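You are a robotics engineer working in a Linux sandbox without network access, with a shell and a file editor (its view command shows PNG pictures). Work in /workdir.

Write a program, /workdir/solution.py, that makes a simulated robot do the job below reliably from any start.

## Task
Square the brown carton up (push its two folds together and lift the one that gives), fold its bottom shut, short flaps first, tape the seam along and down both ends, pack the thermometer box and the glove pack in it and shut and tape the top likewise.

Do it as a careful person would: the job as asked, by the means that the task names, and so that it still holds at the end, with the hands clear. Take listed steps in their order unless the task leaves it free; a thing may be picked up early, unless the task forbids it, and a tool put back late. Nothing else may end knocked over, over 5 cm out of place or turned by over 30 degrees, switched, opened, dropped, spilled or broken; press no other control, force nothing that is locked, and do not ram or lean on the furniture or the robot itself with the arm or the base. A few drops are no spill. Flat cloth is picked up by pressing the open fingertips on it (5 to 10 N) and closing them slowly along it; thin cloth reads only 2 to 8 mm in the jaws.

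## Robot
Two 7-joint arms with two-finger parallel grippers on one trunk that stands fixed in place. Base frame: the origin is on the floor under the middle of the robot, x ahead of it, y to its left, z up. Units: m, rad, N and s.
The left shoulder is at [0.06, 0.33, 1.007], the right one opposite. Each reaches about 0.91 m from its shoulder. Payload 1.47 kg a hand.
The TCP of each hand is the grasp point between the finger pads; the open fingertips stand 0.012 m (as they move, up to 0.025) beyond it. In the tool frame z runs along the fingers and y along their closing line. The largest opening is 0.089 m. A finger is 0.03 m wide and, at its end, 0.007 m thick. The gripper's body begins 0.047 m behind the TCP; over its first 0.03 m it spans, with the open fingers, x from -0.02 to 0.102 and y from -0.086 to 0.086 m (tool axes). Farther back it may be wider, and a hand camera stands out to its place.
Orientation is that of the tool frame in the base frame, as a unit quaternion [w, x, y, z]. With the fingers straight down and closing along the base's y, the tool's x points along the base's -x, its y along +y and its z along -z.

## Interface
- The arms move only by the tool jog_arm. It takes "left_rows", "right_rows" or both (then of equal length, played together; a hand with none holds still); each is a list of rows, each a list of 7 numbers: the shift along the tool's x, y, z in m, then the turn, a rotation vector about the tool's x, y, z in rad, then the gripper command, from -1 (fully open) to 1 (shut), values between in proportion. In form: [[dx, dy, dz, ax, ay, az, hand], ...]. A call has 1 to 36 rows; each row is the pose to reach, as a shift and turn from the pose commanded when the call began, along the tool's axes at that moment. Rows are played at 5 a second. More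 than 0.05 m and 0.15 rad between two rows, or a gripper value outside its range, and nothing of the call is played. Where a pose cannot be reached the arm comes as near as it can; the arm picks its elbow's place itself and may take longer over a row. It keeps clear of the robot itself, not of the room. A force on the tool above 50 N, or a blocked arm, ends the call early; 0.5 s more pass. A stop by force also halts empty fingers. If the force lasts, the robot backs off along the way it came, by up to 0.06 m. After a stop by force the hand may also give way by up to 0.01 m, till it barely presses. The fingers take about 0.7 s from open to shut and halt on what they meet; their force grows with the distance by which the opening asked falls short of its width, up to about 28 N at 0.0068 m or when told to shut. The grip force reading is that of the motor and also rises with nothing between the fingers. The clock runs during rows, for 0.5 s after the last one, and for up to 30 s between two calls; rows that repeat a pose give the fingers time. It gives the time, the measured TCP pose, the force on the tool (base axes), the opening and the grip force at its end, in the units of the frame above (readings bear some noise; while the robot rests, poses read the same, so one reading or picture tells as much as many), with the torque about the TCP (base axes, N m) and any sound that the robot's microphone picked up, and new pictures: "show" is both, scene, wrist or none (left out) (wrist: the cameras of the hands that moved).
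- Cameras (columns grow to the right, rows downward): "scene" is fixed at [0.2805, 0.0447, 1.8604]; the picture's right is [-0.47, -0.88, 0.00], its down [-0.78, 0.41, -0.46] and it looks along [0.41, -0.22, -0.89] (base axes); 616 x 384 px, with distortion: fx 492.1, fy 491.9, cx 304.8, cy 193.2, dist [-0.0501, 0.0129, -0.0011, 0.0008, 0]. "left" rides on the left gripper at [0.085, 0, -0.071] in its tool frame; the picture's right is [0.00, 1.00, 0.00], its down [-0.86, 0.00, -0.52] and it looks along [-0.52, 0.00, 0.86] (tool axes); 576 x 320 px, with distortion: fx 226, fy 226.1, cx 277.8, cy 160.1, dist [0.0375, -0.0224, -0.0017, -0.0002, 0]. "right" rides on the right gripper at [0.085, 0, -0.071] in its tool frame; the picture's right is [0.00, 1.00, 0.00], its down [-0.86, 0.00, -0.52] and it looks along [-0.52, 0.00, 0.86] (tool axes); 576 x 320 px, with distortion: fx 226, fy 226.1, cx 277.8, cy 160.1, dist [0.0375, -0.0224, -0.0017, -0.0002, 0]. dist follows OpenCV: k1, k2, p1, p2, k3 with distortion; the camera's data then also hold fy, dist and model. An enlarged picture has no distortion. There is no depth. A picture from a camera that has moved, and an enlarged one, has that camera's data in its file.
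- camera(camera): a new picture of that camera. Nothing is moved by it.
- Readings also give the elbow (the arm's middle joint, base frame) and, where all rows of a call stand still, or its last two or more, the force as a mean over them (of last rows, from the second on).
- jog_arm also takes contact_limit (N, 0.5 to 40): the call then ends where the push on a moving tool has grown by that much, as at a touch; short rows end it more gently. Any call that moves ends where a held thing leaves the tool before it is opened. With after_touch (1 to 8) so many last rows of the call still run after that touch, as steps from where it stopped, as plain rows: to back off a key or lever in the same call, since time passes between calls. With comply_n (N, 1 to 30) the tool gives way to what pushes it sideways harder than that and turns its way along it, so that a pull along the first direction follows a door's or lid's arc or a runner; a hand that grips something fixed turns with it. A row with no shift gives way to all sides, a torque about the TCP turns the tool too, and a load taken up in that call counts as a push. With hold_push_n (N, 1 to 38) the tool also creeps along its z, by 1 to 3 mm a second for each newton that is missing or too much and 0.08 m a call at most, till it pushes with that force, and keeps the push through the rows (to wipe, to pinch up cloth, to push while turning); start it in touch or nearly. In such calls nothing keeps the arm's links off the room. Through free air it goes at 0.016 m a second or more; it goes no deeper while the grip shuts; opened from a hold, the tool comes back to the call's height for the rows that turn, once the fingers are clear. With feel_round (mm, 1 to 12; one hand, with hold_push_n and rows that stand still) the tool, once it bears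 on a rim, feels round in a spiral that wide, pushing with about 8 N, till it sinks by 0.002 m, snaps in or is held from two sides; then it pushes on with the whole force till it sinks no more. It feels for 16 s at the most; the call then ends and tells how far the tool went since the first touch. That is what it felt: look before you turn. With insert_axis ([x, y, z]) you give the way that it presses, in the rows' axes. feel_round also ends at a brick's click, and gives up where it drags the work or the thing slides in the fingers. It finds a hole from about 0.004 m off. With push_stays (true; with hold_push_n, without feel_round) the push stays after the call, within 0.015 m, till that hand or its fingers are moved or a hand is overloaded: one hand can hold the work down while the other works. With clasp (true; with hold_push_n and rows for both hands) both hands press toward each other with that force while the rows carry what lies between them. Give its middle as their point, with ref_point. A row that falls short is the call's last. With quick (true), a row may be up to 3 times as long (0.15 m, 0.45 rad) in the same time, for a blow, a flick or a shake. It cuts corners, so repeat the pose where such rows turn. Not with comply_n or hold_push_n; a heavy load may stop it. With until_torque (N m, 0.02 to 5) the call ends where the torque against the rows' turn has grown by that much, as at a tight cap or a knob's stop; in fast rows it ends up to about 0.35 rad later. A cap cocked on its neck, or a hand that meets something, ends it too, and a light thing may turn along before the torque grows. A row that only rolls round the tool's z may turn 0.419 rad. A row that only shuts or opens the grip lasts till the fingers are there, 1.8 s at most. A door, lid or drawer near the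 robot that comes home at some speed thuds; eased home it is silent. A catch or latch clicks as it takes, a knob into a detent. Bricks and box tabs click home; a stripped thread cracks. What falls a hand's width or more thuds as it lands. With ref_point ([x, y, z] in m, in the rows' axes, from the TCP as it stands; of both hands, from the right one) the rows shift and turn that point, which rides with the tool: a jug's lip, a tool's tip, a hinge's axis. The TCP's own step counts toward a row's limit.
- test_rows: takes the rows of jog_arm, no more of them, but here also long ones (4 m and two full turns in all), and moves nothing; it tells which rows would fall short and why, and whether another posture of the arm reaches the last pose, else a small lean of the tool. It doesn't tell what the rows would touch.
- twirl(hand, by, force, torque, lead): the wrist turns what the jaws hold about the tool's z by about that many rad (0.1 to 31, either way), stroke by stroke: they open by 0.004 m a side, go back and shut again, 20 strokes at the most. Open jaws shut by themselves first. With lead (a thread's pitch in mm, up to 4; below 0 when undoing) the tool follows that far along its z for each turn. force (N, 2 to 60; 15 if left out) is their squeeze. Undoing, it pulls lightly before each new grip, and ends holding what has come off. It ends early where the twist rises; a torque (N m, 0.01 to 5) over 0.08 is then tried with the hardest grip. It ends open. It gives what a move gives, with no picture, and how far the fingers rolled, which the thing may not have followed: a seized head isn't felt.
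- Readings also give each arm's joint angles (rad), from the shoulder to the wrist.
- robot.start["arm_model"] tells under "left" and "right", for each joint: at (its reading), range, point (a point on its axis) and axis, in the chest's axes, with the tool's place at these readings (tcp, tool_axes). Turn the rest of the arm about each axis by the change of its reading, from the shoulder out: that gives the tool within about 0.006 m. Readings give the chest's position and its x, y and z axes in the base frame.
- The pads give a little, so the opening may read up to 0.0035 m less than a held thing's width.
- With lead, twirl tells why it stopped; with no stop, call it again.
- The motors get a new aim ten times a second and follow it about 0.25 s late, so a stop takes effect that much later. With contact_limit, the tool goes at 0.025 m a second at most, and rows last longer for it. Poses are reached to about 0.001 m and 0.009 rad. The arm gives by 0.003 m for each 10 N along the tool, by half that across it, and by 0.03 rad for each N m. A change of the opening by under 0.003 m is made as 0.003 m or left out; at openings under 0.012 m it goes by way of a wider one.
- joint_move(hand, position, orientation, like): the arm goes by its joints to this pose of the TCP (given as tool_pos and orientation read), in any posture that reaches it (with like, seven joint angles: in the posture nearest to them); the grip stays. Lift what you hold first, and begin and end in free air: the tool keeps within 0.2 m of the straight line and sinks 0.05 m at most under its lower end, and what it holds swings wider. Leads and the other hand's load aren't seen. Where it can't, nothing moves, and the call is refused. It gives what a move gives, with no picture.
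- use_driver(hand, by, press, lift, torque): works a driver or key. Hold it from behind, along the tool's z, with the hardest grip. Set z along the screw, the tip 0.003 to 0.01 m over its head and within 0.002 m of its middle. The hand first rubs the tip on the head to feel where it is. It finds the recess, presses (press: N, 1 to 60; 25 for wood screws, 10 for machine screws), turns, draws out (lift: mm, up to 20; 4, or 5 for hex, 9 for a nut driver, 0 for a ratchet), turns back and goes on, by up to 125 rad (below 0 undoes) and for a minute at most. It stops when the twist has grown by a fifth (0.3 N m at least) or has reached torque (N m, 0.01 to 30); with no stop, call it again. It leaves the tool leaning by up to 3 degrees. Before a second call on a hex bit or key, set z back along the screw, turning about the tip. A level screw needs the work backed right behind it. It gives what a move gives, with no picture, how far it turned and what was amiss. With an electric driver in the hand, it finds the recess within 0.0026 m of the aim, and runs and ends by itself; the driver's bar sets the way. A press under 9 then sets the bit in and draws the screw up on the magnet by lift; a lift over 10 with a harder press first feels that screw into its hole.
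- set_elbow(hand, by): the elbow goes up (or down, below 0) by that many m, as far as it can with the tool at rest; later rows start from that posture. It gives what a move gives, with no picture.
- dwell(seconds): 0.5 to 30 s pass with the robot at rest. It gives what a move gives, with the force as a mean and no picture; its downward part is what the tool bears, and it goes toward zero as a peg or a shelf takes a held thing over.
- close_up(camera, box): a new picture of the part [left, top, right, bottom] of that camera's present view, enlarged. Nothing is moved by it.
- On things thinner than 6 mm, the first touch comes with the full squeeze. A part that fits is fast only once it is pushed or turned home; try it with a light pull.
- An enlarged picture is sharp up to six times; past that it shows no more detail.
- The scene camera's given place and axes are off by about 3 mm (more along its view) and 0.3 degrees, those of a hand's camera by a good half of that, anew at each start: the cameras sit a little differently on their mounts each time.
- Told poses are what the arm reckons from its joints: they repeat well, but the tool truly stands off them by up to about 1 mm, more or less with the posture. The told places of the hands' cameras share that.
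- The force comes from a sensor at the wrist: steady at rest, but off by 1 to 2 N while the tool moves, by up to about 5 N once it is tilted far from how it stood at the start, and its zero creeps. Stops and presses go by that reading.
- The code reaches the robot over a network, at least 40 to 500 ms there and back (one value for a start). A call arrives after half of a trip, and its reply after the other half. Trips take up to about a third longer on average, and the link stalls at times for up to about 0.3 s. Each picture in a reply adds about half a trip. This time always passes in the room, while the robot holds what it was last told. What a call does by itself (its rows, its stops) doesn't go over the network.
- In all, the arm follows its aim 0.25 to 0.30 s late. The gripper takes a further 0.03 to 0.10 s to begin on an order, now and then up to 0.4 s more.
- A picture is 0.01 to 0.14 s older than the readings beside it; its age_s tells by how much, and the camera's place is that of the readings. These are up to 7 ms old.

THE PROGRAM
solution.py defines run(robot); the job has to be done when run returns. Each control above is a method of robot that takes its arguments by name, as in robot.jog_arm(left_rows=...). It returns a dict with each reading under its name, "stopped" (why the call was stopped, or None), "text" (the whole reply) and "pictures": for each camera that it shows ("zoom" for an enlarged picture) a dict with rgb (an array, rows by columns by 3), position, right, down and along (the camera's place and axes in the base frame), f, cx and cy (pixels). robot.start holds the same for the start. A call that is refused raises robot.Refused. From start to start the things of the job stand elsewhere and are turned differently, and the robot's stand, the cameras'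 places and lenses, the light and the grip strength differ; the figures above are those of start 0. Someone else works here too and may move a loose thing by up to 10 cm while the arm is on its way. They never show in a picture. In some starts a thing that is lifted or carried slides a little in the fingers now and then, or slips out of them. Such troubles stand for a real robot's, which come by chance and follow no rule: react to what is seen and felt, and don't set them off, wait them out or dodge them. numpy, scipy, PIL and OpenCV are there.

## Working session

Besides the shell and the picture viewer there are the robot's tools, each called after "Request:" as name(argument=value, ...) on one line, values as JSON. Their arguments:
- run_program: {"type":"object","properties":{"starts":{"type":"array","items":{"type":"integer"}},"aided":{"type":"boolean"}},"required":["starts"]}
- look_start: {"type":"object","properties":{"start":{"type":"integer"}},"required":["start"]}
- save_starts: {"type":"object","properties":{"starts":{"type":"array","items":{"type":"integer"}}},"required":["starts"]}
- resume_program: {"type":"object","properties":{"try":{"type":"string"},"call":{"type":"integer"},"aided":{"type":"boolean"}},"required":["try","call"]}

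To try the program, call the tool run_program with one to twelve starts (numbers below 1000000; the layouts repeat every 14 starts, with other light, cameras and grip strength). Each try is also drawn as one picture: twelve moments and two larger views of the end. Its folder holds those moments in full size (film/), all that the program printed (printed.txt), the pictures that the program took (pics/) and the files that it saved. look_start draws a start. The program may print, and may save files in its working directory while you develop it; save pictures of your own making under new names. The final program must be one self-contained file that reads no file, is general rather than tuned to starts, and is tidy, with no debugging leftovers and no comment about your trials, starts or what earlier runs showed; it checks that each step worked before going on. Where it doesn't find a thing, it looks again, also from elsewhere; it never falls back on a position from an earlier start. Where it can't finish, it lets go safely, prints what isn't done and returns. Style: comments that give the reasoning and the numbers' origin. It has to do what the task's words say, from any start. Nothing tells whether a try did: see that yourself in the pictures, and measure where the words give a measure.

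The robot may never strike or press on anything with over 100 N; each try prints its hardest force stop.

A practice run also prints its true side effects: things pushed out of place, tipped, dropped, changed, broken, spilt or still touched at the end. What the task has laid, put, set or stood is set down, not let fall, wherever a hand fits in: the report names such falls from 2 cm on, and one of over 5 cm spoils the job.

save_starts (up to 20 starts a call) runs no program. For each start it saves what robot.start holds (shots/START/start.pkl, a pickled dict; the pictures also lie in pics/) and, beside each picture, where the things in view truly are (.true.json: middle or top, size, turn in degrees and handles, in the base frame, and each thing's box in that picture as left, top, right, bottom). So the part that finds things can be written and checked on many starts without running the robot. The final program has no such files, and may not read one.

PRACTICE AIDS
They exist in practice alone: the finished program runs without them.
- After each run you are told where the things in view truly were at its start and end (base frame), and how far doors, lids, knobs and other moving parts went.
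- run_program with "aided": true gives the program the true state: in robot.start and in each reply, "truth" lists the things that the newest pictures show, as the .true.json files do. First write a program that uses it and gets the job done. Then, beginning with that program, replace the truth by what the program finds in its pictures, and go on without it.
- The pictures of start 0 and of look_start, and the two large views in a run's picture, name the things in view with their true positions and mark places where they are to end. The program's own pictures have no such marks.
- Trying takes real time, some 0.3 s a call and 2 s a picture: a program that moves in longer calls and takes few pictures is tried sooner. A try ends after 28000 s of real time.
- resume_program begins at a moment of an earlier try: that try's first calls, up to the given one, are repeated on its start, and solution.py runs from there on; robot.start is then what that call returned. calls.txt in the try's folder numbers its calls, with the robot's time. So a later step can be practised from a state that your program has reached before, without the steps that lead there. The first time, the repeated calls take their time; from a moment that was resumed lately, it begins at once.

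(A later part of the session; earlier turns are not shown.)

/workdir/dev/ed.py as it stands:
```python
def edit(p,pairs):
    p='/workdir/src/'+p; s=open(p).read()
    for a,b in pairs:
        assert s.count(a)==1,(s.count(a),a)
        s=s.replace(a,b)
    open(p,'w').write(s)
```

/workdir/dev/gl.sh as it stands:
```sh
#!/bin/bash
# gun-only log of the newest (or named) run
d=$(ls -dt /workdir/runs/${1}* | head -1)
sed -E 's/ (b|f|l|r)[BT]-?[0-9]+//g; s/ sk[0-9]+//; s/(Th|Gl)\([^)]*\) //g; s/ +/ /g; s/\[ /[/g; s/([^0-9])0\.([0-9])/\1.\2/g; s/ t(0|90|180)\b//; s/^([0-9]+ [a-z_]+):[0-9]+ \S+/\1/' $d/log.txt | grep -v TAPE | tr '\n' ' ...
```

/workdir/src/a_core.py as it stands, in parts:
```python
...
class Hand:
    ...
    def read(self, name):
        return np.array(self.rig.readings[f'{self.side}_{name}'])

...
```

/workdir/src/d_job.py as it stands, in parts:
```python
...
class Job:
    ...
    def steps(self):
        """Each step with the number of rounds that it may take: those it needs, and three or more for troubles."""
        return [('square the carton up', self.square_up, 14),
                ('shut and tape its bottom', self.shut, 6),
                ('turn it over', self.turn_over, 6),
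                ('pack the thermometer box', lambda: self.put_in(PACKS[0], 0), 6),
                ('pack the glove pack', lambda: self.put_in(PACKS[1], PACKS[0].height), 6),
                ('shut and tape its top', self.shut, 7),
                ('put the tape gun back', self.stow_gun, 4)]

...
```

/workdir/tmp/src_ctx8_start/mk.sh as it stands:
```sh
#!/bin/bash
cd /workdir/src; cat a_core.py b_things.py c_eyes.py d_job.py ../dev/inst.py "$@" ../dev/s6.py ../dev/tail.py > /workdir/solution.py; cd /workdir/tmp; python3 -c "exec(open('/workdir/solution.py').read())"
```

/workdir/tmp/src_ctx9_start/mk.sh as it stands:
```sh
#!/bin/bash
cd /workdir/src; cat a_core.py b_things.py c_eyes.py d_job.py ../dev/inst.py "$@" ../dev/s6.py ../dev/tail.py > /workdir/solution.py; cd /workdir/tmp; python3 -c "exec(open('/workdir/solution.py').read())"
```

```bash
cd /workdir; dev/gl.sh | sed -E 's/ [CF]\[[^]]*\] y-?[0-9]+//' | uniq -f3 | sed -n '10,75p'
```

```text
13 pull [0,-3,7]81 Gun(.750,-.439,.748,42,174) 
14 pull [0,-1,7]81 Gun(.698,-.591,.748,28,174) 
15 pull [0,1,0]80 Gun(.690,-.591,.747,29,176) 
18 SEE 2 right gun [.595 -.623 .741] y27.8 | [[.6 -.621 .741]] 29.
19 shift_gun [0,0,0]62 Gun(.690,-.591,.747,29,176) 
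22 shift_gun [0,-1,0]22 Gun(.691,-.592,.747,28,176) 
23 shift_gun [0,0,-4]22 Gun(.635,-.620,.944,29,114) 
24 set_down [0,0,-4]22 Gun(.847,-.564,.930,-1,62) 
25 set_down [-1,0,0]22 Gun(.715,-.564,.753,0,2) 
26 set_down [-1,0,-1]22 Gun(.714,-.564,.749,-1,0) STOP stopped in row 5 (right hand): the force on the to
27 set_down [0,0,0]48 Gun(.714,-.564,.749,-1,0) 
31 SEE 3 right gun [.62 -.581 .749] y-.4 | [[.621 -.581 .749]] -1.
32 take [0,0,0]60 Gun(.714,-.564,.749,-1,0) 
34 SEE 4 right gun [.623 -.581 .749] y-.5 | [[.621 -.581 .749]] -1.
35 take [0,0,0]60 Gun(.714,-.564,.749,-1,0) 
38 fetch_gun [-1,0,-4]22 Gun(.714,-.564,.897,-1,2) 
39 set_down [0,0,0]0 Gun(.834,-.550,.750,20,0) STOP stopped in row 2 (right hand): the held thing left
NOTE While trying to put the tape gun back: the tape gun has slipped out of the right hand 39 f:1591 stow_gun:1308 set_down:1482
40 let_go [0,0,0]0 
42 take [0,0,0]88 Gun(.836,-.551,.749,20,0) 
43 SEE 5 right gun [.753 -.601 .749] y20.5 | [[.754 -.599 .749]] 20.
44 take [0,0,0]60 Gun(.836,-.551,.749,20,0) 
46 SEE 6 right gun [.756 -.599 .749] y20.2 | [[.754 -.599 .749]] 20.
47 take [0,0,0]60 Gun(.836,-.551,.749,20,0) 
50 fetch_gun [-1,0,-4]22 Gun(.835,-.551,.897,20,2) 
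51 set_down [-1,0,-4]22 Gun(.780,-.518,.897,11,3) 
52 set_down [-1,0,-4]22 Gun(.780,-.518,.772,11,3) 
53 set_down [-1,0,-4]22 Gun(.780,-.518,.750,11,1) STOP stopped in row 11 (right hand): the force on the t
54 set_down [-1,0,0]47 Gun(.780,-.518,.749,11,0) 
NOTE DONE put the tape gun back 55 [] Gun(.780,-.518,.749,11,0)
56 let_go [0,0,0]47 
NOTE STEPS 55
```

```bash
cd /workdir; for r in 058_start128 058_start131 070_start124 070_start142 070_start144; do echo == $r; grep -B3 -A0 -E "NOTE.*(pack|box) has slipped" runs/$r/log.txt | sed -E 's/ (b|f|l|r)[BT]-?[0-9]+//g; s/ sk[0-9]+//; s/Gun\([^)]*\) //g; s/ +/ /g; s/\[ /[/g; s/([^0-9])0\.([0-9])/\1.\2/g; s/ [CF]\[[^]]*\] y-?[0-9]+ t[0-9]+//' | grep -v NOTE | cut -c1-170; done
```

```text
== 058_start128
231 take:1324 [0,0,0]78 [0,0,0]0 Th(.753,.037,.740,-5,0) Gl(.705,.138,.739,-2,0) 
232 take:1324 [0,0,0]55 [0,0,0]0 Th(.753,.037,.740,-5,0) Gl(.705,.138,.739,-2,0) 
233 put_in:1261 [0,0,1]0 [0,0,0]0 Th(.751,.037,.740,-3,0) Gl(.705,.138,.739,-2,0) STOP stopped in row 4 (left hand): the held thing left 
--
280 SEE 32 right carton [.589 -.185] y157.5 d.11 [-23, -1, -23, 0] | sk88
281 put_in:1263 [0,0,-1]53 [0,0,-1]89 Th(.597,-.188,.747,-22,0) Gl(.705,.138,.798,-2,0) 
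282 put_in:1267 [0,0,0]0 [0,0,0]89 Th(.597,-.188,.747,-22,0) Gl(.696,.139,.739,-1,0) thud STOP stopped in row 6 (left hand): the held thing left 
== 058_start131
331 set_down:1346 [-1,-1,-2]55 [0,-3,-2]89 Th(.683,-.215,.931,-26,4) Gl(.664,.148,.739,-27,0) 
332 set_down:1347 [-1,-1,0]0 [0,-3,-2]89 Th(.761,.006,.740,-6,0) Gl(.664,.148,.739,-27,0) thud STOP stopped in row 17 (left hand): the held thing left
== 070_start124
285 SEE 31 right carton [.593 -.183] y156.2 d.11 [-25, -2, -25, -1] | sk87
286 put_in:1344 [-1,0,0]53 [0,0,0]89 Th(.599,-.186,.747,-25,0) Gl(.607,.126,.798,5,0) 
287 put_in:1348 [-1,0,1]0 [0,0,0]89 Th(.599,-.186,.747,-25,0) Gl(.606,.127,.739,4,0) thud STOP stopped in row 5 (left hand): the held thing left 
== 070_start142
236 SEE 23 right carton [.595 -.186] y156.8 d.11 [-22, 0, -25, 1] | sk88
237 put_in:1344 [0,0,-1]55 [0,0,0]89 Th(.753,.037,.799,-5,0) Gl(.705,.138,.739,-2,0) 
238 put_in:1348 [0,0,0]0 [0,0,0]89 Th(.691,.037,.740,-5,0) Gl(.705,.138,.739,-2,0) thud STOP stopped in row 8 (left hand): the held thing left 
== 070_start144
298 SEE 32 right carton [.594 -.188] y155.5 d.11 [-23, 1, -24, 0] |
299 put_in:1344 [0,-1,-1]53 [2,1,-1]89 Th(.598,-.189,.747,-25,0) Gl(.728,.091,.799,6,0) 
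300 put_in:1348 [0,-1,0]0 [1,1,-1]89 Th(.598,-.189,.747,-25,0) Gl(.717,.091,.739,6,0) thud STOP stopped in row 4 (left hand): the held thing left 
```

```bash
cd /workdir/src; cat > /tmp/e.py <<'E'
exec(open('/workdir/dev/ed.py').read())
edit('d_job.py',[
("those it needs, and three or more for troubles","those it needs, and four or more for troubles"),
("('shut and tape its bottom', self.shut, 6)","('shut and tape its bottom', self.shut, 8)"),
("('turn it over', self.turn_over, 6)","('turn it over', self.turn_over, 7)"),
("('shut and tape its top', self.shut, 7)","('shut and tape its top', self.shut, 8)"),
("self.stow_gun, 4)","self.stow_gun, 5)")])
E
python3 /tmp/e.py; ./mk.sh; sed -n 70,90p ../dev/inst.py; cat ../dev/pr.sh
```

```text
                log('NOTE DONE', name, CALLS[0], SOUNDS, state(self.rig))
                DONE.append(f'{CALLS[0]}' + ''.join(s[0] for s in SOUNDS if s != 'rip')); SOUNDS.clear()
            return r
        return f
    return [(name, wrapped(name, step), n) for name, step, n in _steps(self)][FIRST[0]:]
Job.steps = steps
_chain = Chain.__init__
Chain.__init__ = lambda self, start, side: _chain(self, start if 'arm_model' in start else START6, side)
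#!/bin/bash
d=$(ls -d /workdir/runs/* | tail -1); echo $d; cut -c1-${1:-250} $d/printed.txt | ${2:-cat}
```

Request:
run_program(starts=[137,144,146,147,148,149,150,151,152,153,154,155], aided=true)

```text
start 137: the program ran to its end; ended at 1213 s after 449 calls; force stops 0; side effects: none; picture: runs/076_start137/film.png
truly, at the start (base frame, m): thermometer box middle [0.63, 0.018, 0.74], turned -16.0 degrees; brown carton inside top [0.644, -0.174, 0.793], turned -86.0 degrees; glove pack middle [0.759, 0.149, 0.739], turned -15.0 degrees; brown carton back bottom flap middle [0.612, -0.316, 0.731], turned to 0.0 degrees (shut 90.0, open 0.0); brown carton front bottom flap middle [0.602, -0.177, 0.722], turned to 0.0 degrees (shut 90.0, open 0.0); brown carton left bottom flap middle [0.603, -0.142, 0.728], turned to 0.0 degrees (shut 90.0, open 0.0); brown carton right bottom flap middle [0.619, -0.351, 0.724], turned to -0.0 degrees (shut 90.0, open 0.0)
truly, at the end (base frame, m): brown carton middle [0.639, -0.126, 0.772], turned -24.0 degrees; brown carton back top flap middle [0.597, -0.226, 0.823], turned to 90.1 degrees (shut 90.0, open 0.0); brown carton left top flap middle [0.546, -0.162, 0.819], turned to 89.9 degrees (shut 90.0, open 0.0); brown carton back wall middle [0.582, -0.258, 0.772], turned to 91.2 degrees (shut 90.0, open 0.0); brown carton left wall middle [0.513, -0.148, 0.772], turned to 88.8 degrees (shut 90.0, open 0.0)
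truly, parts that move: brown carton back bottom flap turns from 90 (shut) to 0 (open) degrees: 0 at the start, -4.7 to 90.3 on the way, 90 at the end; brown carton front bottom flap turns from 90 (shut) to 0 (open) degrees: 0 at the start, -4.3 to 90.3 on the way, 90 at the end; brown carton left bottom flap turns from 90 (shut) to 0 (open) degrees: 0 at the start, 0 to 94.3 on the way, 89.7 at the end; brown carton right bottom flap turns from 90 (shut) to 0 (open) degrees: -0 at the start, -0 to 94.7 on the way, 89.7 at the end; brown carton back wall turns from 90 (shut) to 0 (open) degrees: 178 at the start, 75.1 to 178 on the way, 91.2 at the end; brown carton left wall turns from 90 (shut) to 0 (open) degrees: 2 at the start, 2 to 104.9 on the way, 88.8 at the end; brown carton right wall turns from 90 (shut) to 0 (open) degrees: 2 at the start, 2 to 104.9 on the way, 88.8 at the end; brown carton back top flap turns from 90 (shut) to 0 (open) degrees: 0 at the start, -52.5 to 90.3 on the way, 90.1 at the end
While trying to pack the glove pack: the glove pack has slipped out of the left hand 288 f:1591 <lambda>:891 put_in:1386
STEPS 109 208s 233 270 331t 449ss 449

start 144: the program ran to its end; ended at 1164 s after 444 calls; force stops 0; side effects: none; picture: runs/076_start144/film.png
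truly, at the start (base frame, m): thermometer box middle [0.649, 0.009, 0.74], turned 4.0 degrees; brown carton inside top [0.642, -0.149, 0.793], turned -87.0 degrees; glove pack middle [0.721, 0.098, 0.739], turned 6.0 degrees; brown carton back bottom flap middle [0.607, -0.291, 0.731], turned to 0.0 degrees (shut 90.0, open 0.0); brown carton back wall middle [0.694, -0.286, 0.731], turned to 178.0 degrees (shut 90.0, open 0.0); brown carton front bottom flap middle [0.601, -0.151, 0.722], turned to 0.0 degrees (shut 90.0, open 0.0); brown carton left bottom flap middle [0.603, -0.116, 0.728], turned to 0.0 degrees (shut 90.0, open 0.0); brown carton left wall middle [0.685, -0.112, 0.728], turned to 2.0 degrees (shut 90.0, open 0.0); brown carton back top flap middle [0.78, -0.282, 0.731], turned to 0.0 degrees (shut 90.0, open 0.0); brown carton front top flap middle [0.773, -0.143, 0.722], turned to 0.0 degrees (shut 90.0, open 0.0); brown carton left top flap middle [0.768, -0.108, 0.728], turned to 0.0 degrees (shut 90.0, open 0.0); red tape gun middle [0.781, -0.517, 0.749], turned 11.0 degrees
truly, at the end (base frame, m): brown carton middle [0.638, -0.123, 0.772], turned -24.0 degrees; brown carton back top flap middle [0.599, -0.224, 0.823], turned to 90.1 degrees (shut 90.0, open 0.0); brown carton left top flap middle [0.547, -0.159, 0.819], turned to 89.9 degrees (shut 90.0, open 0.0); brown carton back wall middle [0.585, -0.256, 0.772], turned to 92.5 degrees (shut 90.0, open 0.0); brown carton left wall middle [0.513, -0.146, 0.772], turned to 87.5 degrees (shut 90.0, open 0.0)
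truly, parts that move: brown carton back bottom flap turns from 90 (shut) to 0 (open) degrees: 0 at the start, -5.5 to 90.3 on the way, 90 at the end; brown carton back wall turns from 90 (shut) to 0 (open) degrees: 178 at the start, 72.8 to 178 on the way, 92.5 at the end; brown carton front bottom flap turns from 90 (shut) to 0 (open) degrees: 0 at the start, -3.6 to 90.3 on the way, 90 at the end; brown carton left bottom flap turns from 90 (shut) to 0 (open) degrees: 0 at the start, 0 to 95.1 on the way, 89.7 at the end; brown carton left wall turns from 90 (shut) to 0 (open) degrees: 2 at the start, 2 to 107.2 on the way, 87.5 at the end; brown carton back top flap turns from 90 (shut) to 0 (open) degrees: 0 at the start, -52.4 to 90.3 on the way, 90.1 at the end; brown carton front top flap turns from 90 (shut) to 0 (open) degrees: 0 at the start, -50.3 to 90.3 on the way, 90.2 at the end; brown carton left top flap turns from 90 (shut) to 0 (open) degrees: 0 at the start, -1.5 to 93.9 on the way, 89.9 at the end
While trying to shut and tape its top: the tape gun has slipped out of the right hand 361 f:1591 shut:1066 tape:1255
STEPS 109 207s 232 269 297 444ss 444

start 146: the program ran to its end; ended at 1030 s after 420 calls; force stops 0; side effects: none; picture: runs/076_start146/film.png
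truly, at the start (base frame, m): thermometer box middle [0.674, 0.044, 0.74], turned -2.0 degrees; brown carton inside top [0.574, -0.162, 0.793], turned -89.0 degrees; glove pack middle [0.681, 0.152, 0.739], turned 1.0 degrees; brown carton back bottom flap middle [0.535, -0.302, 0.731], turned to 0.0 degrees (shut 90.0, open 0.0); brown carton back wall middle [0.621, -0.301, 0.731], turned to 178.0 degrees (shut 90.0, open 0.0); brown carton front bottom flap middle [0.532, -0.163, 0.722], turned to 0.0 degrees (shut 90.0, open 0.0); brown carton left bottom flap middle [0.535, -0.127, 0.728], turned to 0.0 degrees (shut 90.0, open 0.0); brown carton left wall middle [0.617, -0.126, 0.728], turned to 2.0 degrees (shut 90.0, open 0.0); brown carton back top flap middle [0.707, -0.299, 0.731], turned to 0.0 degrees (shut 90.0, open 0.0); brown carton front top flap middle [0.704, -0.159, 0.722], turned to 0.0 degrees (shut 90.0, open 0.0); brown carton left top flap middle [0.7, -0.124, 0.728], turned to 0.0 degrees (shut 90.0, open 0.0)
truly, at the end (base frame, m): brown carton middle [0.638, -0.125, 0.772], turned -26.0 degrees; brown carton back top flap middle [0.597, -0.225, 0.823], turned to 90.1 degrees (shut 90.0, open 0.0); brown carton back wall middle [0.582, -0.257, 0.772], turned to 92.5 degrees (shut 90.0, open 0.0); brown carton left top flap middle [0.546, -0.159, 0.819], turned to 89.9 degrees (shut 90.0, open 0.0); brown carton left wall middle [0.514, -0.145, 0.772], turned to 87.5 degrees (shut 90.0, open 0.0)
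truly, parts that move: brown carton back bottom flap turns from 90 (shut) to 0 (open) degrees: 0 at the start, -5.2 to 90.3 on the way, 90 at the end; brown carton back wall turns from 90 (shut) to 0 (open) degrees: 178 at the start, 75.5 to 178 on the way, 92.5 at the end; brown carton front bottom flap turns from 90 (shut) to 0 (open) degrees: 0 at the start, -3.7 to 90.3 on the way, 90 at the end; brown carton left bottom flap turns from 90 (shut) to 0 (open) degrees: 0 at the start, 0 to 95 on the way, 89.7 at the end; brown carton left wall turns from 90 (shut) to 0 (open) degrees: 2 at the start, 2 to 104.5 on the way, 87.5 at the end; brown carton back top flap turns from 90 (shut) to 0 (open) degrees: 0 at the start, -51.8 to 90.3 on the way, 90.1 at the end; brown carton front top flap turns from 90 (shut) to 0 (open) degrees: 0 at the start, -49.6 to 90.3 on the way, 90.2 at the end; brown carton left top flap turns from 90 (shut) to 0 (open) degrees: 0 at the start, -1.5 to 93.6 on the way, 89.9 at the end
STEPS 108 209s 234 271 299 418ss 418

start 147: the program ran to its end; ended at 1154 s after 412 calls; force stops 0; side effects: none; picture: runs/076_start147/film.png
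truly, at the start (base frame, m): brown carton middle [0.67, -0.139, 0.722], turned -87.0 degrees; thermometer box middle [0.728, 0.04, 0.74], turned 4.0 degrees; brown carton inside top [0.626, -0.141, 0.793], turned -87.0 degrees; glove pack middle [0.642, 0.145, 0.739], turned -11.0 degrees; brown carton back bottom flap middle [0.59, -0.283, 0.731], turned to 0.0 degrees (shut 90.0, open 0.0); pleated filter middle [0.65, 0.25, 0.731], turned 180.0 degrees; brown carton back wall middle [0.677, -0.279, 0.731], turned to 178.0 degrees (shut 90.0, open 0.0); brown carton front bottom flap middle [0.584, -0.143, 0.722], turned to 0.0 degrees (shut 90.0, open 0.0); brown carton left bottom flap middle [0.586, -0.108, 0.728], turned to 0.0 degrees (shut 90.0, open 0.0); filter cover middle [0.745, 0.243, 0.732], turned 180.0 degrees; brown carton left wall middle [0.669, -0.104, 0.728], turned to 2.0 degrees (shut 90.0, open 0.0); pleated filter middle [0.65, 0.335, 0.731], turned 180.0 degrees; brown carton back top flap middle [0.763, -0.275, 0.731], turned to 0.0 degrees (shut 90.0, open 0.0); filter cover middle [0.745, 0.335, 0.732], turned 180.0 degrees; brown carton front top flap middle [0.757, -0.135, 0.722], turned to 0.0 degrees (shut 90.0, open 0.0); brown carton left top flap middle [0.751, -0.1, 0.728], turned to 0.0 degrees (shut 90.0, open 0.0)
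truly, at the end (base frame, m): brown carton middle [0.621, -0.116, 0.772], turned -22.0 degrees; brown carton back top flap middle [0.586, -0.218, 0.823], turned to 90.1 degrees (shut 90.0, open 0.0); brown carton left top flap middle [0.532, -0.156, 0.819], turned to 89.9 degrees (shut 90.0, open 0.0); brown carton back wall middle [0.573, -0.251, 0.772], turned to 92.3 degrees (shut 90.0, open 0.0); brown carton left wall middle [0.498, -0.144, 0.772], turned to 87.7 degrees (shut 90.0, open 0.0); brown carton front top flap middle [0.608, -0.149, 0.823], turned to 90.2 degrees (shut 90.0, open 0.0)
truly, parts that move: brown carton back bottom flap turns from 90 (shut) to 0 (open) degrees: 0 at the start, -5.2 to 90.3 on the way, 90 at the end; brown carton back wall turns from 90 (shut) to 0 (open) degrees: 178 at the start, 75.7 to 178 on the way, 92.3 at the end; brown carton front bottom flap turns from 90 (shut) to 0 (open) degrees: 0 at the start, -3.8 to 90.3 on the way, 90 at the end; brown carton left bottom flap turns from 90 (shut) to 0 (open) degrees: 0 at the start, 0 to 94.7 on the way, 89.7 at the end; brown carton left wall turns from 90 (shut) to 0 (open) degrees: 2 at the start, 2 to 104.3 on the way, 87.7 at the end; brown carton back top flap turns from 90 (shut) to 0 (open) degrees: 0 at the start, -52.6 to 90.3 on the way, 90.1 at the end; brown carton front top flap turns from 90 (shut) to 0 (open) degrees: 0 at the start, -50 to 90.3 on the way, 90.2 at the end; brown carton left top flap turns from 90 (shut) to 0 (open) degrees: 0 at the start, -1 to 94 on the way, 89.9 at the end
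While trying to shut and tape its top: the tape gun has slipped out of the right hand 360 f:1591 shut:1069 set_down:1482
While trying to put the tape gun back: the tape gun has slipped out of the right hand 382 f:1591 stow_gun:1308 set_down:1483
While trying to put the tape gun back: the tape gun has slipped out of the right hand 395 f:1591 stow_gun:1308 set_down:1482
STEPS 89 186s 211 248 276 371sst 411

start 148: the program ran to its end; ended at 970 s after 395 calls; force stops 0; side effects: none; picture: runs/076_start148/film.png
truly, at the start (base frame, m): thermometer box middle [0.79, 0.02, 0.74], turned 9.0 degrees; brown carton inside top [0.642, -0.146, 0.793], turned -102.0 degrees; glove pack middle [0.709, 0.128, 0.739], turned -3.0 degrees; brown carton back bottom flap middle [0.572, -0.274, 0.731], turned to 0.0 degrees (shut 90.0, open 0.0); brown carton back wall middle [0.657, -0.292, 0.731], turned to 178.0 degrees (shut 90.0, open 0.0); brown carton front bottom flap middle [0.601, -0.137, 0.722], turned to 0.0 degrees (shut 90.0, open 0.0); brown carton left bottom flap middle [0.612, -0.104, 0.728], turned to 0.0 degrees (shut 90.0, open 0.0); brown carton back top flap middle [0.741, -0.31, 0.731], turned to 0.0 degrees (shut 90.0, open 0.0); brown carton left wall middle [0.693, -0.121, 0.728], turned to 2.0 degrees (shut 90.0, open 0.0); brown carton front top flap middle [0.77, -0.173, 0.722], turned to 0.0 degrees (shut 90.0, open 0.0); brown carton left top flap middle [0.774, -0.138, 0.728], turned to 0.0 degrees (shut 90.0, open 0.0); red tape gun middle [0.736, -0.562, 0.749], turned -5.0 degrees
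truly, at the end (base frame, m): brown carton middle [0.627, -0.115, 0.772], turned -24.0 degrees; brown carton back top flap middle [0.587, -0.215, 0.823], turned to 90.1 degrees (shut 90.0, open 0.0); brown carton back wall middle [0.573, -0.248, 0.772], turned to 91.3 degrees (shut 90.0, open 0.0); brown carton left top flap middle [0.535, -0.152, 0.819], turned to 89.9 degrees (shut 90.0, open 0.0); brown carton left wall middle [0.502, -0.139, 0.772], turned to 88.7 degrees (shut 90.0, open 0.0)
truly, parts that move: brown carton back bottom flap turns from 90 (shut) to 0 (open) degrees: 0 at the start, -4.9 to 90.3 on the way, 90 at the end; brown carton back wall turns from 90 (shut) to 0 (open) degrees: 178 at the start, 75.4 to 178 on the way, 91.3 at the end; brown carton front bottom flap turns from 90 (shut) to 0 (open) degrees: 0 at the start, -3.7 to 90.3 on the way, 90 at the end; brown carton left bottom flap turns from 90 (shut) to 0 (open) degrees: 0 at the start, 0 to 93.9 on the way, 89.7 at the end; brown carton back top flap turns from 90 (shut) to 0 (open) degrees: 0 at the start, -52.5 to 90.3 on the way, 90.1 at the end; brown carton left wall turns from 90 (shut) to 0 (open) degrees: 2 at the start, 2 to 104.6 on the way, 88.7 at the end; brown carton front top flap turns from 90 (shut) to 0 (open) degrees: 0 at the start, -47.3 to 90.3 on the way, 90.2 at the end; brown carton left top flap turns from 90 (shut) to 0 (open) degrees: 0 at the start, 0 to 92.9 on the way, 89.9 at the end
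While trying to shut and tape its bottom: the tape gun has slipped out of the right hand 194 f:1591 shut:1069 set_down:1482
STEPS 108 205st 229 266 294 393ss 393

start 149: the program ran to its end; ended at 982 s after 398 calls; force stops 0; side effects: none; picture: runs/076_start149/film.png
truly, at the start (base frame, m): brown carton middle [0.66, -0.184, 0.722], turned -70.0 degrees; thermometer box middle [0.758, 0.02, 0.74], turned -20.0 degrees; brown carton inside top [0.618, -0.199, 0.793], turned -70.0 degrees; glove pack middle [0.666, 0.139, 0.739], turned -11.0 degrees; brown carton back bottom flap middle [0.626, -0.344, 0.731], turned to 0.0 degrees (shut 90.0, open 0.0); brown carton front bottom flap middle [0.579, -0.213, 0.722], turned to 0.0 degrees (shut 90.0, open 0.0); brown carton left bottom flap middle [0.571, -0.178, 0.728], turned to 0.0 degrees (shut 90.0, open 0.0); brown carton back wall middle [0.707, -0.315, 0.731], turned to 178.0 degrees (shut 90.0, open 0.0); brown carton left wall middle [0.648, -0.15, 0.728], turned to 2.0 degrees (shut 90.0, open 0.0); pleated filter middle [0.7, 0.25, 0.731], turned 180.0 degrees; brown carton back top flap middle [0.789, -0.286, 0.731], turned to 0.0 degrees (shut 90.0, open 0.0); pleated filter middle [0.7, 0.335, 0.731], turned 180.0 degrees; brown carton front top flap middle [0.742, -0.154, 0.722], turned to 0.0 degrees (shut 90.0, open 0.0); brown carton left top flap middle [0.726, -0.123, 0.728], turned to 0.0 degrees (shut 90.0, open 0.0); filter cover middle [0.795, 0.243, 0.732], turned 180.0 degrees; filter cover middle [0.795, 0.335, 0.732], turned 180.0 degrees
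truly, at the end (base frame, m): brown carton middle [0.661, -0.11, 0.772], turned -22.0 degrees; brown carton back top flap middle [0.626, -0.212, 0.823], turned to 90.1 degrees (shut 90.0, open 0.0); brown carton left top flap middle [0.571, -0.15, 0.819], turned to 89.9 degrees (shut 90.0, open 0.0); brown carton back wall middle [0.612, -0.245, 0.772], turned to 92.3 degrees (shut 90.0, open 0.0)
truly, parts that move: brown carton back bottom flap turns from 90 (shut) to 0 (open) degrees: 0 at the start, -5 to 90.3 on the way, 90 at the end; brown carton front bottom flap turns from 90 (shut) to 0 (open) degrees: 0 at the start, -3.9 to 90.3 on the way, 90 at the end; brown carton left bottom flap turns from 90 (shut) to 0 (open) degrees: 0 at the start, 0 to 94.7 on the way, 89.7 at the end; brown carton back wall turns from 90 (shut) to 0 (open) degrees: 178 at the start, 75.1 to 178 on the way, 92.3 at the end; brown carton left wall turns from 90 (shut) to 0 (open) degrees: 2 at the start, 2 to 104.8 on the way, 87.7 at the end; brown carton back top flap turns from 90 (shut) to 0 (open) degrees: 0 at the start, -52.4 to 90.3 on the way, 90.1 at the end; brown carton front top flap turns from 90 (shut) to 0 (open) degrees: 0 at the start, -49.6 to 90.3 on the way, 90.2 at the end; brown carton left top flap turns from 90 (shut) to 0 (open) degrees: 0 at the start, -0.8 to 93.4 on the way, 89.9 at the end
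STEPS 109 208s 233 270 298 398ss 398

start 150: the program ran to its end; ended at 976 s after 400 calls; force stops 0; side effects: none; picture: runs/076_start150/film.png
truly, at the start (base frame, m): brown carton middle [0.604, -0.16, 0.722], turned -90.0 degrees; thermometer box middle [0.718, 0.023, 0.74], turned 9.0 degrees; brown carton inside top [0.56, -0.16, 0.793], turned -90.0 degrees; glove pack middle [0.602, 0.13, 0.739], turned 18.0 degrees; brown carton front bottom flap middle [0.518, -0.16, 0.722], turned to 0.0 degrees (shut 90.0, open 0.0); brown carton left bottom flap middle [0.522, -0.125, 0.728], turned to 0.0 degrees (shut 90.0, open 0.0); brown carton back bottom flap middle [0.517, -0.3, 0.731], turned to 0.0 degrees (shut 90.0, open 0.0); brown carton left wall middle [0.604, -0.125, 0.728], turned to 2.0 degrees (shut 90.0, open 0.0); brown carton back wall middle [0.604, -0.3, 0.731], turned to 178.0 degrees (shut 90.0, open 0.0); brown carton left top flap middle [0.687, -0.125, 0.728], turned to 0.0 degrees (shut 90.0, open 0.0); brown carton front top flap middle [0.69, -0.16, 0.722], turned to 0.0 degrees (shut 90.0, open 0.0); brown carton back top flap middle [0.69, -0.3, 0.731], turned to 0.0 degrees (shut 90.0, open 0.0)
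truly, at the end (base frame, m): brown carton middle [0.623, -0.12, 0.772], turned -22.0 degrees; brown carton back top flap middle [0.589, -0.222, 0.823], turned to 90.1 degrees (shut 90.0, open 0.0); brown carton left top flap middle [0.534, -0.159, 0.819], turned to 89.9 degrees (shut 90.0, open 0.0); brown carton back wall middle [0.575, -0.255, 0.772], turned to 92.7 degrees (shut 90.0, open 0.0); brown carton left wall middle [0.5, -0.147, 0.772], turned to 87.3 degrees (shut 90.0, open 0.0); brown carton front top flap middle [0.61, -0.153, 0.823], turned to 90.2 degrees (shut 90.0, open 0.0)
truly, parts that move: brown carton front bottom flap turns from 90 (shut) to 0 (open) degrees: 0 at the start, -3.8 to 90.3 on the way, 90 at the end; brown carton left bottom flap turns from 90 (shut) to 0 (open) degrees: 0 at the start, 0 to 93.8 on the way, 89.7 at the end; brown carton back bottom flap turns from 90 (shut) to 0 (open) degrees: 0 at the start, -5.3 to 90.3 on the way, 90 at the end; brown carton left wall turns from 90 (shut) to 0 (open) degrees: 2 at the start, 2 to 104 on the way, 87.3 at the end; brown carton back wall turns from 90 (shut) to 0 (open) degrees: 178 at the start, 76 to 178 on the way, 92.7 at the end; brown carton left top flap turns from 90 (shut) to 0 (open) degrees: 0 at the start, -0.6 to 93.2 on the way, 89.9 at the end; brown carton front top flap turns from 90 (shut) to 0 (open) degrees: 0 at the start, -49.4 to 90.3 on the way, 90.2 at the end; brown carton back top flap turns from 90 (shut) to 0 (open) degrees: 0 at the start, -51.6 to 90.3 on the way, 90.1 at the end
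STEPS 109 210s 235 272 300 400ss 400

start 151: the program ran to its end; ended at 1103 s after 454 calls; force stops 0; side effects: none; picture: runs/076_start151/film.png
truly, at the start (base frame, m): thermometer box middle [0.63, 0.018, 0.74], turned -16.0 degrees; brown carton inside top [0.644, -0.174, 0.793], turned -86.0 degrees; glove pack middle [0.759, 0.149, 0.739], turned -15.0 degrees; pleated filter middle [0.65, 0.25, 0.731], turned 180.0 degrees; pleated filter middle [0.65, 0.335, 0.731], turned 180.0 degrees; brown carton back bottom flap middle [0.612, -0.316, 0.731], turned to 0.0 degrees (shut 90.0, open 0.0); filter cover middle [0.745, 0.243, 0.732], turned 180.0 degrees; brown carton front bottom flap middle [0.602, -0.177, 0.722], turned to 0.0 degrees (shut 90.0, open 0.0); brown carton left bottom flap middle [0.603, -0.142, 0.728], turned to 0.0 degrees (shut 90.0, open 0.0); filter cover middle [0.745, 0.335, 0.732], turned 180.0 degrees
truly, at the end (base frame, m): brown carton middle [0.635, -0.114, 0.772], turned -20.0 degrees; brown carton back top flap middle [0.603, -0.217, 0.823], turned to 89.9 degrees (shut 90.0, open 0.0); brown carton left top flap middle [0.547, -0.156, 0.819], turned to 89.9 degrees (shut 90.0, open 0.0); brown carton back wall middle [0.591, -0.251, 0.772], turned to 92.7 degrees (shut 90.0, open 0.0); brown carton left wall middle [0.512, -0.146, 0.772], turned to 87.3 degrees (shut 90.0, open 0.0)
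truly, parts that move: brown carton back bottom flap turns from 90 (shut) to 0 (open) degrees: 0 at the start, -4.7 to 90.3 on the way, 90 at the end; brown carton front bottom flap turns from 90 (shut) to 0 (open) degrees: 0 at the start, -3.6 to 90.3 on the way, 90 at the end; brown carton left bottom flap turns from 90 (shut) to 0 (open) degrees: 0 at the start, 0 to 94 on the way, 89.7 at the end; brown carton back wall turns from 90 (shut) to 0 (open) degrees: 178 at the start, 77.1 to 178 on the way, 92.7 at the end; brown carton left wall turns from 90 (shut) to 0 (open) degrees: 2 at the start, 2 to 102.9 on the way, 87.3 at the end; brown carton back top flap turns from 90 (shut) to 0 (open) degrees: 0 at the start, -51.5 to 90.3 on the way, 89.9 at the end; brown carton left top flap turns from 90 (shut) to 0 (open) degrees: 0 at the start, -1.5 to 93.1 on the way, 89.9 at the end; brown carton front top flap turns from 90 (shut) to 0 (open) degrees: 0 at the start, -49.5 to 90.3 on the way, 90.2 at the end
While trying to shut and tape its top: right hand out of reach, approached as far as the arm can: row 9 (row 9: the arm would meet the robot's body; s 393 f:1591 shut:1066 tape:1298
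While letting go with the right hand: right hand out of reach, approached as far as the arm can: row 1 (row 1: the arm would meet the robot's body; sh 397 release:1497 set_down:1482 swing:361
While trying to put the tape gun back: the tape gun is not to be seen 415 f:1591 stow_gun:1307 fetch_gun:1166
While trying to put the tape gun back: the tape gun is not to be seen 430 f:1591 stow_gun:1307 fetch_gun:1166
While trying to put the tape gun back: the tape gun is not to be seen 438 f:1591 stow_gun:1307 fetch_gun:1166
While trying to put the tape gun back: the tape gun is not to be seen 446 f:1591 stow_gun:1307 fetch_gun:1166
While trying to put the tape gun back: the tape gun is not to be seen 454 f:1591 stow_gun:1307 fetch_gun:1166
Not done: put the tape gun back 454 
STEPS 109 210s 235 272 308 407ssst

start 152: the program ran to its end; ended at 1005 s after 395 calls; force stops 0; side effects: none; picture: runs/076_start152/film.png
truly, at the start (base frame, m): brown carton middle [0.673, -0.177, 0.722], turned -89.0 degrees; thermometer box middle [0.717, -0.015, 0.74], turned -2.0 degrees; brown carton inside top [0.628, -0.178, 0.793], turned -89.0 degrees; glove pack middle [0.607, 0.127, 0.739], turned 5.0 degrees; brown carton back bottom flap middle [0.589, -0.318, 0.731], turned to 0.0 degrees (shut 90.0, open 0.0); pleated filter middle [0.65, 0.25, 0.731], turned 180.0 degrees; brown carton front bottom flap middle [0.586, -0.178, 0.722], turned to 0.0 degrees (shut 90.0, open 0.0); brown carton left bottom flap middle [0.589, -0.143, 0.728], turned to 0.0 degrees (shut 90.0, open 0.0); pleated filter middle [0.65, 0.335, 0.731], turned 180.0 degrees; brown carton back wall middle [0.675, -0.317, 0.731], turned to 178.0 degrees (shut 90.0, open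 0.0); filter cover middle [0.745, 0.243, 0.732], turned 180.0 degrees; brown carton left wall middle [0.672, -0.142, 0.728], turned to 2.0 degrees (shut 90.0, open 0.0); filter cover middle [0.745, 0.335, 0.732], turned 180.0 degrees; brown carton back top flap middle [0.762, -0.315, 0.731], turned to 0.0 degrees (shut 90.0, open 0.0); brown carton front top flap middle [0.759, -0.175, 0.722], turned to 0.0 degrees (shut 90.0, open 0.0); brown carton left top flap middle [0.754, -0.14, 0.728], turned to 0.0 degrees (shut 90.0, open 0.0)
truly, at the end (base frame, m): brown carton middle [0.625, -0.108, 0.772], turned -23.0 degrees; brown carton back top flap middle [0.588, -0.21, 0.823], turned to 90.1 degrees (shut 90.0, open 0.0); brown carton back wall middle [0.574, -0.243, 0.772], turned to 92.2 degrees (shut 90.0, open 0.0); brown carton left top flap middle [0.534, -0.147, 0.819], turned to 89.9 degrees (shut 90.0, open 0.0); brown carton left wall middle [0.501, -0.135, 0.772], turned to 87.8 degrees (shut 90.0, open 0.0)
truly, parts that move: brown carton back bottom flap turns from 90 (shut) to 0 (open) degrees: 0 at the start, -4.7 to 90.3 on the way, 90 at the end; brown carton front bottom flap turns from 90 (shut) to 0 (open) degrees: 0 at the start, -3.9 to 90.3 on the way, 90 at the end; brown carton left bottom flap turns from 90 (shut) to 0 (open) degrees: 0 at the start, 0 to 94.7 on the way, 89.7 at the end; brown carton back wall turns from 90 (shut) to 0 (open) degrees: 178 at the start, 75.8 to 178 on the way, 92.2 at the end; brown carton left wall turns from 90 (shut) to 0 (open) degrees: 2 at the start, 2 to 104.2 on the way, 87.8 at the end; brown carton back top flap turns from 90 (shut) to 0 (open) degrees: 0 at the start, -52.3 to 90.3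 on the way, 90.1 at the end; brown carton front top flap turns from 90 (shut) to 0 (open) degrees: 0 at the start, -49 to 90.3 on the way, 90.2 at the end; brown carton left top flap turns from 90 (shut) to 0 (open) degrees: 0 at the start, 0 to 93.1 on the way, 89.9 at the end
STEPS 108 208s 233 270 298 395ss 395

start 153: the program ran to its end; ended at 946 s after 327 calls; force stops 0; side effects: none; picture: runs/076_start153/film.png
truly, at the start (base frame, m): thermometer box middle [0.783, -0.018, 0.74], turned -6.0 degrees; brown carton inside top [0.619, -0.207, 0.793], turned -71.0 degrees; glove pack middle [0.729, 0.118, 0.739], turned -26.0 degrees; brown carton front bottom flap middle [0.579, -0.22, 0.722], turned to 0.0 degrees (shut 90.0, open 0.0); brown carton left bottom flap middle [0.572, -0.186, 0.728], turned to 0.0 degrees (shut 90.0, open 0.0); brown carton back bottom flap middle [0.625, -0.352, 0.731], turned to 0.0 degrees (shut 90.0, open 0.0); brown carton right bottom flap middle [0.64, -0.384, 0.724], turned to -0.0 degrees (shut 90.0, open 0.0); brown carton left wall middle [0.649, -0.159, 0.728], turned to 2.0 degrees (shut 90.0, open 0.0); brown carton back wall middle [0.707, -0.324, 0.731], turned to 178.0 degrees (shut 90.0, open 0.0); brown carton right wall middle [0.718, -0.357, 0.724], turned to 2.0 degrees (shut 90.0, open 0.0); pleated filter middle [0.7, 0.335, 0.731], turned 180.0 degrees; brown carton left top flap middle [0.727, -0.132, 0.728], turned to 0.0 degrees (shut 90.0, open 0.0); brown carton front top flap middle [0.743, -0.164, 0.722], turned to 0.0 degrees (shut 90.0, open 0.0); brown carton back top flap middle [0.788, -0.296, 0.731], turned to 0.0 degrees (shut 90.0, open 0.0)
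truly, at the end (base frame, m): brown carton middle [0.646, -0.083, 0.841], turned 158.0 degrees; thermometer box middle [0.783, -0.018, 0.74], turned -6.0 degrees; brown carton inside top [0.619, -0.15, 0.886], turned 158.0 degrees; glove pack middle [0.729, 0.118, 0.739], turned -26.0 degrees; brown carton back bottom flap middle [0.601, -0.19, 0.914], turned to 51.8 degrees (shut 90.0, open 0.0); brown carton back wall middle [0.591, -0.216, 0.841], turned to 90.7 degrees (shut 90.0, open 0.0); brown carton right bottom flap middle [0.552, -0.123, 0.89], turned to 87.4 degrees (shut 90.0, open 0.0); brown carton right wall middle [0.519, -0.109, 0.841], turned to 89.3 degrees (shut 90.0, open 0.0); brown carton front bottom flap middle [0.636, -0.109, 0.914], turned to 51.8 degrees (shut 90.0, open 0.0); brown carton back top flap middle [0.591, -0.216, 0.755], turned to 0.4 degrees (shut 90.0, open 0.0); brown carton left bottom flap middle [0.684, -0.176, 0.89], turned to 87.4 degrees (shut 90.0, open 0.0)
truly, parts that move: brown carton front bottom flap turns from 90 (shut) to 0 (open) degrees: 0 at the start, -4.2 to 90.3 on the way, 51.8 at the end; brown carton left bottom flap turns from 90 (shut) to 0 (open) degrees: 0 at the start, 0 to 94.2 on the way, 87.4 at the end; brown carton back bottom flap turns from 90 (shut) to 0 (open) degrees: 0 at the start, -5.3 to 90.3 on the way, 51.8 at the end; brown carton right bottom flap turns from 90 (shut) to 0 (open) degrees: -0 at the start, -0 to 93.5 on the way, 87.4 at the end; brown carton left wall turns from 90 (shut) to 0 (open) degrees: 2 at the start, 2 to 103.8 on the way, 89.3 at the end; brown carton back wall turns from 90 (shut) to 0 (open) degrees: 178 at the start, 76.2 to 178 on the way, 90.7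 at the end; brown carton right wall turns from 90 (shut) to 0 (open) degrees: 2 at the start, 2 to 103.8 on the way, 89.3 at the end; brown carton left top flap turns from 90 (shut) to 0 (open) degrees: 0 at the start, 0 to 0 on the way, 0 at the end
While trying to shut and tape its bottom: the tape gun has slipped out of the right hand 154 f:1591 shut:1066 tape:1255
While trying to shut and tape its bottom: the tape gun is out of reach 178 f:1591 shut:1065 fetch_gun:1166
While trying to shut and tape its bottom: the tape gun is out of reach 202 f:1591 shut:1065 fetch_gun:1166
While trying to shut and tape its bottom: the tape gun is out of reach 226 f:1591 shut:1065 fetch_gun:1166
While trying to shut and tape its bottom: the tape gun is out of reach 250 f:1591 shut:1065 fetch_gun:1166
While trying to shut and tape its bottom: the tape gun is out of reach 274 f:1591 shut:1065 fetch_gun:1166
While trying to shut and tape its bottom: the tape gun is out of reach 298 f:1591 shut:1065 fetch_gun:1166
While trying to shut and tape its bottom: the tape gun is out of reach 322 f:1591 shut:1065 fetch_gun:1166
Not done: shut and tape its bottom; turn it over; pack the thermometer box; pack the glove pack; shut and tape its top; put the tape gun back 327 
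STEPS 108

start 154: the program ran to its end; ended at 1023 s after 395 calls; force stops 0; side effects: none; picture: runs/076_start154/film.png
truly, at the start (base frame, m): brown carton middle [0.675, -0.226, 0.722], turned -106.0 degrees; thermometer box middle [0.76, 0.0, 0.74], turned -21.0 degrees; brown carton inside top [0.632, -0.214, 0.793], turned -106.0 degrees; glove pack middle [0.741, 0.105, 0.739], turned 0.0 degrees; pleated filter middle [0.65, 0.25, 0.731], turned 180.0 degrees; filter cover middle [0.745, 0.243, 0.732], turned 180.0 degrees; pleated filter middle [0.65, 0.335, 0.731], turned 180.0 degrees; brown carton back bottom flap middle [0.554, -0.338, 0.731], turned to 0.0 degrees (shut 90.0, open 0.0); filter cover middle [0.745, 0.335, 0.732], turned 180.0 degrees; brown carton back wall middle [0.637, -0.361, 0.731], turned to 178.0 degrees (shut 90.0, open 0.0); brown carton front bottom flap middle [0.592, -0.203, 0.722], turned to 0.0 degrees (shut 90.0, open 0.0); brown carton left bottom flap middle [0.605, -0.17, 0.728], turned to 0.0 degrees (shut 90.0, open 0.0); brown carton back top flap middle [0.72, -0.384, 0.731], turned to 0.0 degrees (shut 90.0, open 0.0); outlet cover middle [0.835, 0.33, 0.731], turned 180.0 degrees; brown carton left wall middle [0.684, -0.192, 0.728], turned to 2.0 degrees (shut 90.0, open 0.0); brown carton front top flap middle [0.758, -0.25, 0.722], turned to 0.0 degrees (shut 90.0, open 0.0)
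truly, at the end (base frame, m): brown carton middle [0.635, -0.104, 0.772], turned -21.0 degrees; brown carton back top flap middle [0.603, -0.207, 0.823], turned to 90.1 degrees (shut 90.0, open 0.0); brown carton left top flap middle [0.546, -0.146, 0.819], turned to 89.9 degrees (shut 90.0, open 0.0); brown carton back wall middle [0.591, -0.241, 0.772], turned to 92.7 degrees (shut 90.0, open 0.0); brown carton left wall middle [0.513, -0.135, 0.772], turned to 87.3 degrees (shut 90.0, open 0.0)
truly, parts that move: brown carton back bottom flap turns from 90 (shut) to 0 (open) degrees: 0 at the start, -4.9 to 90.3 on the way, 90 at the end; brown carton back wall turns from 90 (shut) to 0 (open) degrees: 178 at the start, 75.4 to 178 on the way, 92.7 at the end; brown carton front bottom flap turns from 90 (shut) to 0 (open) degrees: 0 at the start, -3.8 to 90.3 on the way, 90 at the end; brown carton left bottom flap turns from 90 (shut) to 0 (open) degrees: 0 at the start, 0 to 94.3 on the way, 89.7 at the end; brown carton back top flap turns from 90 (shut) to 0 (open) degrees: 0 at the start, -51.8 to 90.3 on the way, 90.1 at the end; brown carton left wall turns from 90 (shut) to 0 (open) degrees: 2 at the start, 2 to 104.6 on the way, 87.3 at the end; brown carton front top flap turns from 90 (shut) to 0 (open) degrees: 0 at the start, -49.8 to 90.3 on the way, 90.2 at the end; brown carton left top flap turns from 90 (shut) to 0 (open) degrees: 0 at the start, 0 to 93 on the way, 89.9 at the end
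STEPS 108 205s 230 267 295 395ss 395

start 155: the program ran to its end; ended at 929 s after 341 calls; force stops 0; side effects: none; picture: runs/076_start155/film.png
truly, at the start (base frame, m): thermometer box middle [0.79, -0.027, 0.74], turned 3.0 degrees; brown carton inside top [0.623, -0.227, 0.793], turned -78.0 degrees; glove pack middle [0.735, 0.07, 0.739], turned -7.0 degrees; brown carton left bottom flap middle [0.579, -0.2, 0.728], turned to 0.0 degrees (shut 90.0, open 0.0); brown carton front bottom flap middle [0.582, -0.235, 0.722], turned to 0.0 degrees (shut 90.0, open 0.0); pleated filter middle [0.65, 0.335, 0.731], turned 180.0 degrees; brown carton back bottom flap middle [0.61, -0.372, 0.731], turned to 0.0 degrees (shut 90.0, open 0.0); brown carton left wall middle [0.66, -0.183, 0.728], turned to 2.0 degrees (shut 90.0, open 0.0); filter cover middle [0.745, 0.335, 0.732], turned 180.0 degrees
truly, at the end (base frame, m): brown carton middle [0.583, -0.181, 0.723], turned -31.0 degrees; thermometer box middle [0.788, -0.081, 0.74], turned 0.0 degrees; brown carton inside top [0.56, -0.221, 0.794], turned -31.0 degrees; glove pack middle [0.735, 0.07, 0.739], turned -7.0 degrees; brown carton back bottom flap middle [0.562, -0.23, 0.83], turned to 89.6 degrees (shut 90.0, open 0.0); brown carton back wall middle [0.587, -0.186, 0.866], turned to 92.5 degrees (shut 90.0, open 0.0); brown carton left bottom flap middle [0.5, -0.188, 0.792], turned to 89.7 degrees (shut 90.0, open 0.0); brown carton right bottom flap middle [0.623, -0.261, 0.795], turned to 89.7 degrees (shut 90.0, open 0.0); brown carton front bottom flap middle [0.557, -0.226, 0.757], turned to 89.9 degrees (shut 90.0, open 0.0); brown carton left wall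 middle [0.493, -0.129, 0.794], turned to 87.5 degrees (shut 90.0, open 0.0)
truly, parts that move: brown carton left bottom flap turns from 90 (shut) to 0 (open) degrees: 0 at the start, 0 to 94.8 on the way, 89.7 at the end; brown carton front bottom flap turns from 90 (shut) to 0 (open) degrees: 0 at the start, -3.7 to 90.3 on the way, 89.9 at the end; brown carton back bottom flap turns from 90 (shut) to 0 (open) degrees: 0 at the start, -5.1 to 90.3 on the way, 89.6 at the end; brown carton left wall turns from 90 (shut) to 0 (open) degrees: 2 at the start, 2 to 105.2 on the way, 87.5 at the end; brown carton back wall turns from 90 (shut) to 0 (open) degrees: 178 at the start, 74.8 to 178 on the way, 92.5 at the end; brown carton left top flap turns from 90 (shut) to 0 (open) degrees: 0 at the start, -1.1 to 0 on the way, -0.3 at the end; brown carton front top flap turns from 90 (shut) to 0 (open) degrees: 0 at the start, -48.3 to 6.5 on the way, -2.1 at the end; brown carton back top flap turns from 90 (shut) to 0 (open) degrees: 0 at the start, -51.9 to 2.3 on the way, -10.8 at the end
While trying to pack the thermometer box: a place is out of reach 253 f:1591 <lambda>:890 put_in:1376
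While trying to pack the thermometer box: a place is out of reach 280 f:1591 <lambda>:890 put_in:1376
While trying to pack the thermometer box: something is in the way 291 f:1591 <lambda>:890 put_in:1368
While trying to pack the thermometer box: something is in the way 304 f:1591 <lambda>:890 put_in:1368
While trying to pack the thermometer box: a place is out of reach 322 f:1591 <lambda>:890 put_in:1376
While trying to pack the thermometer box: a place is out of reach 339 f:1591 <lambda>:890 put_in:1376
Not done: pack the thermometer box; pack the glove pack; shut and tape its top; put the tape gun back 341 
STEPS 108 206s 231
```

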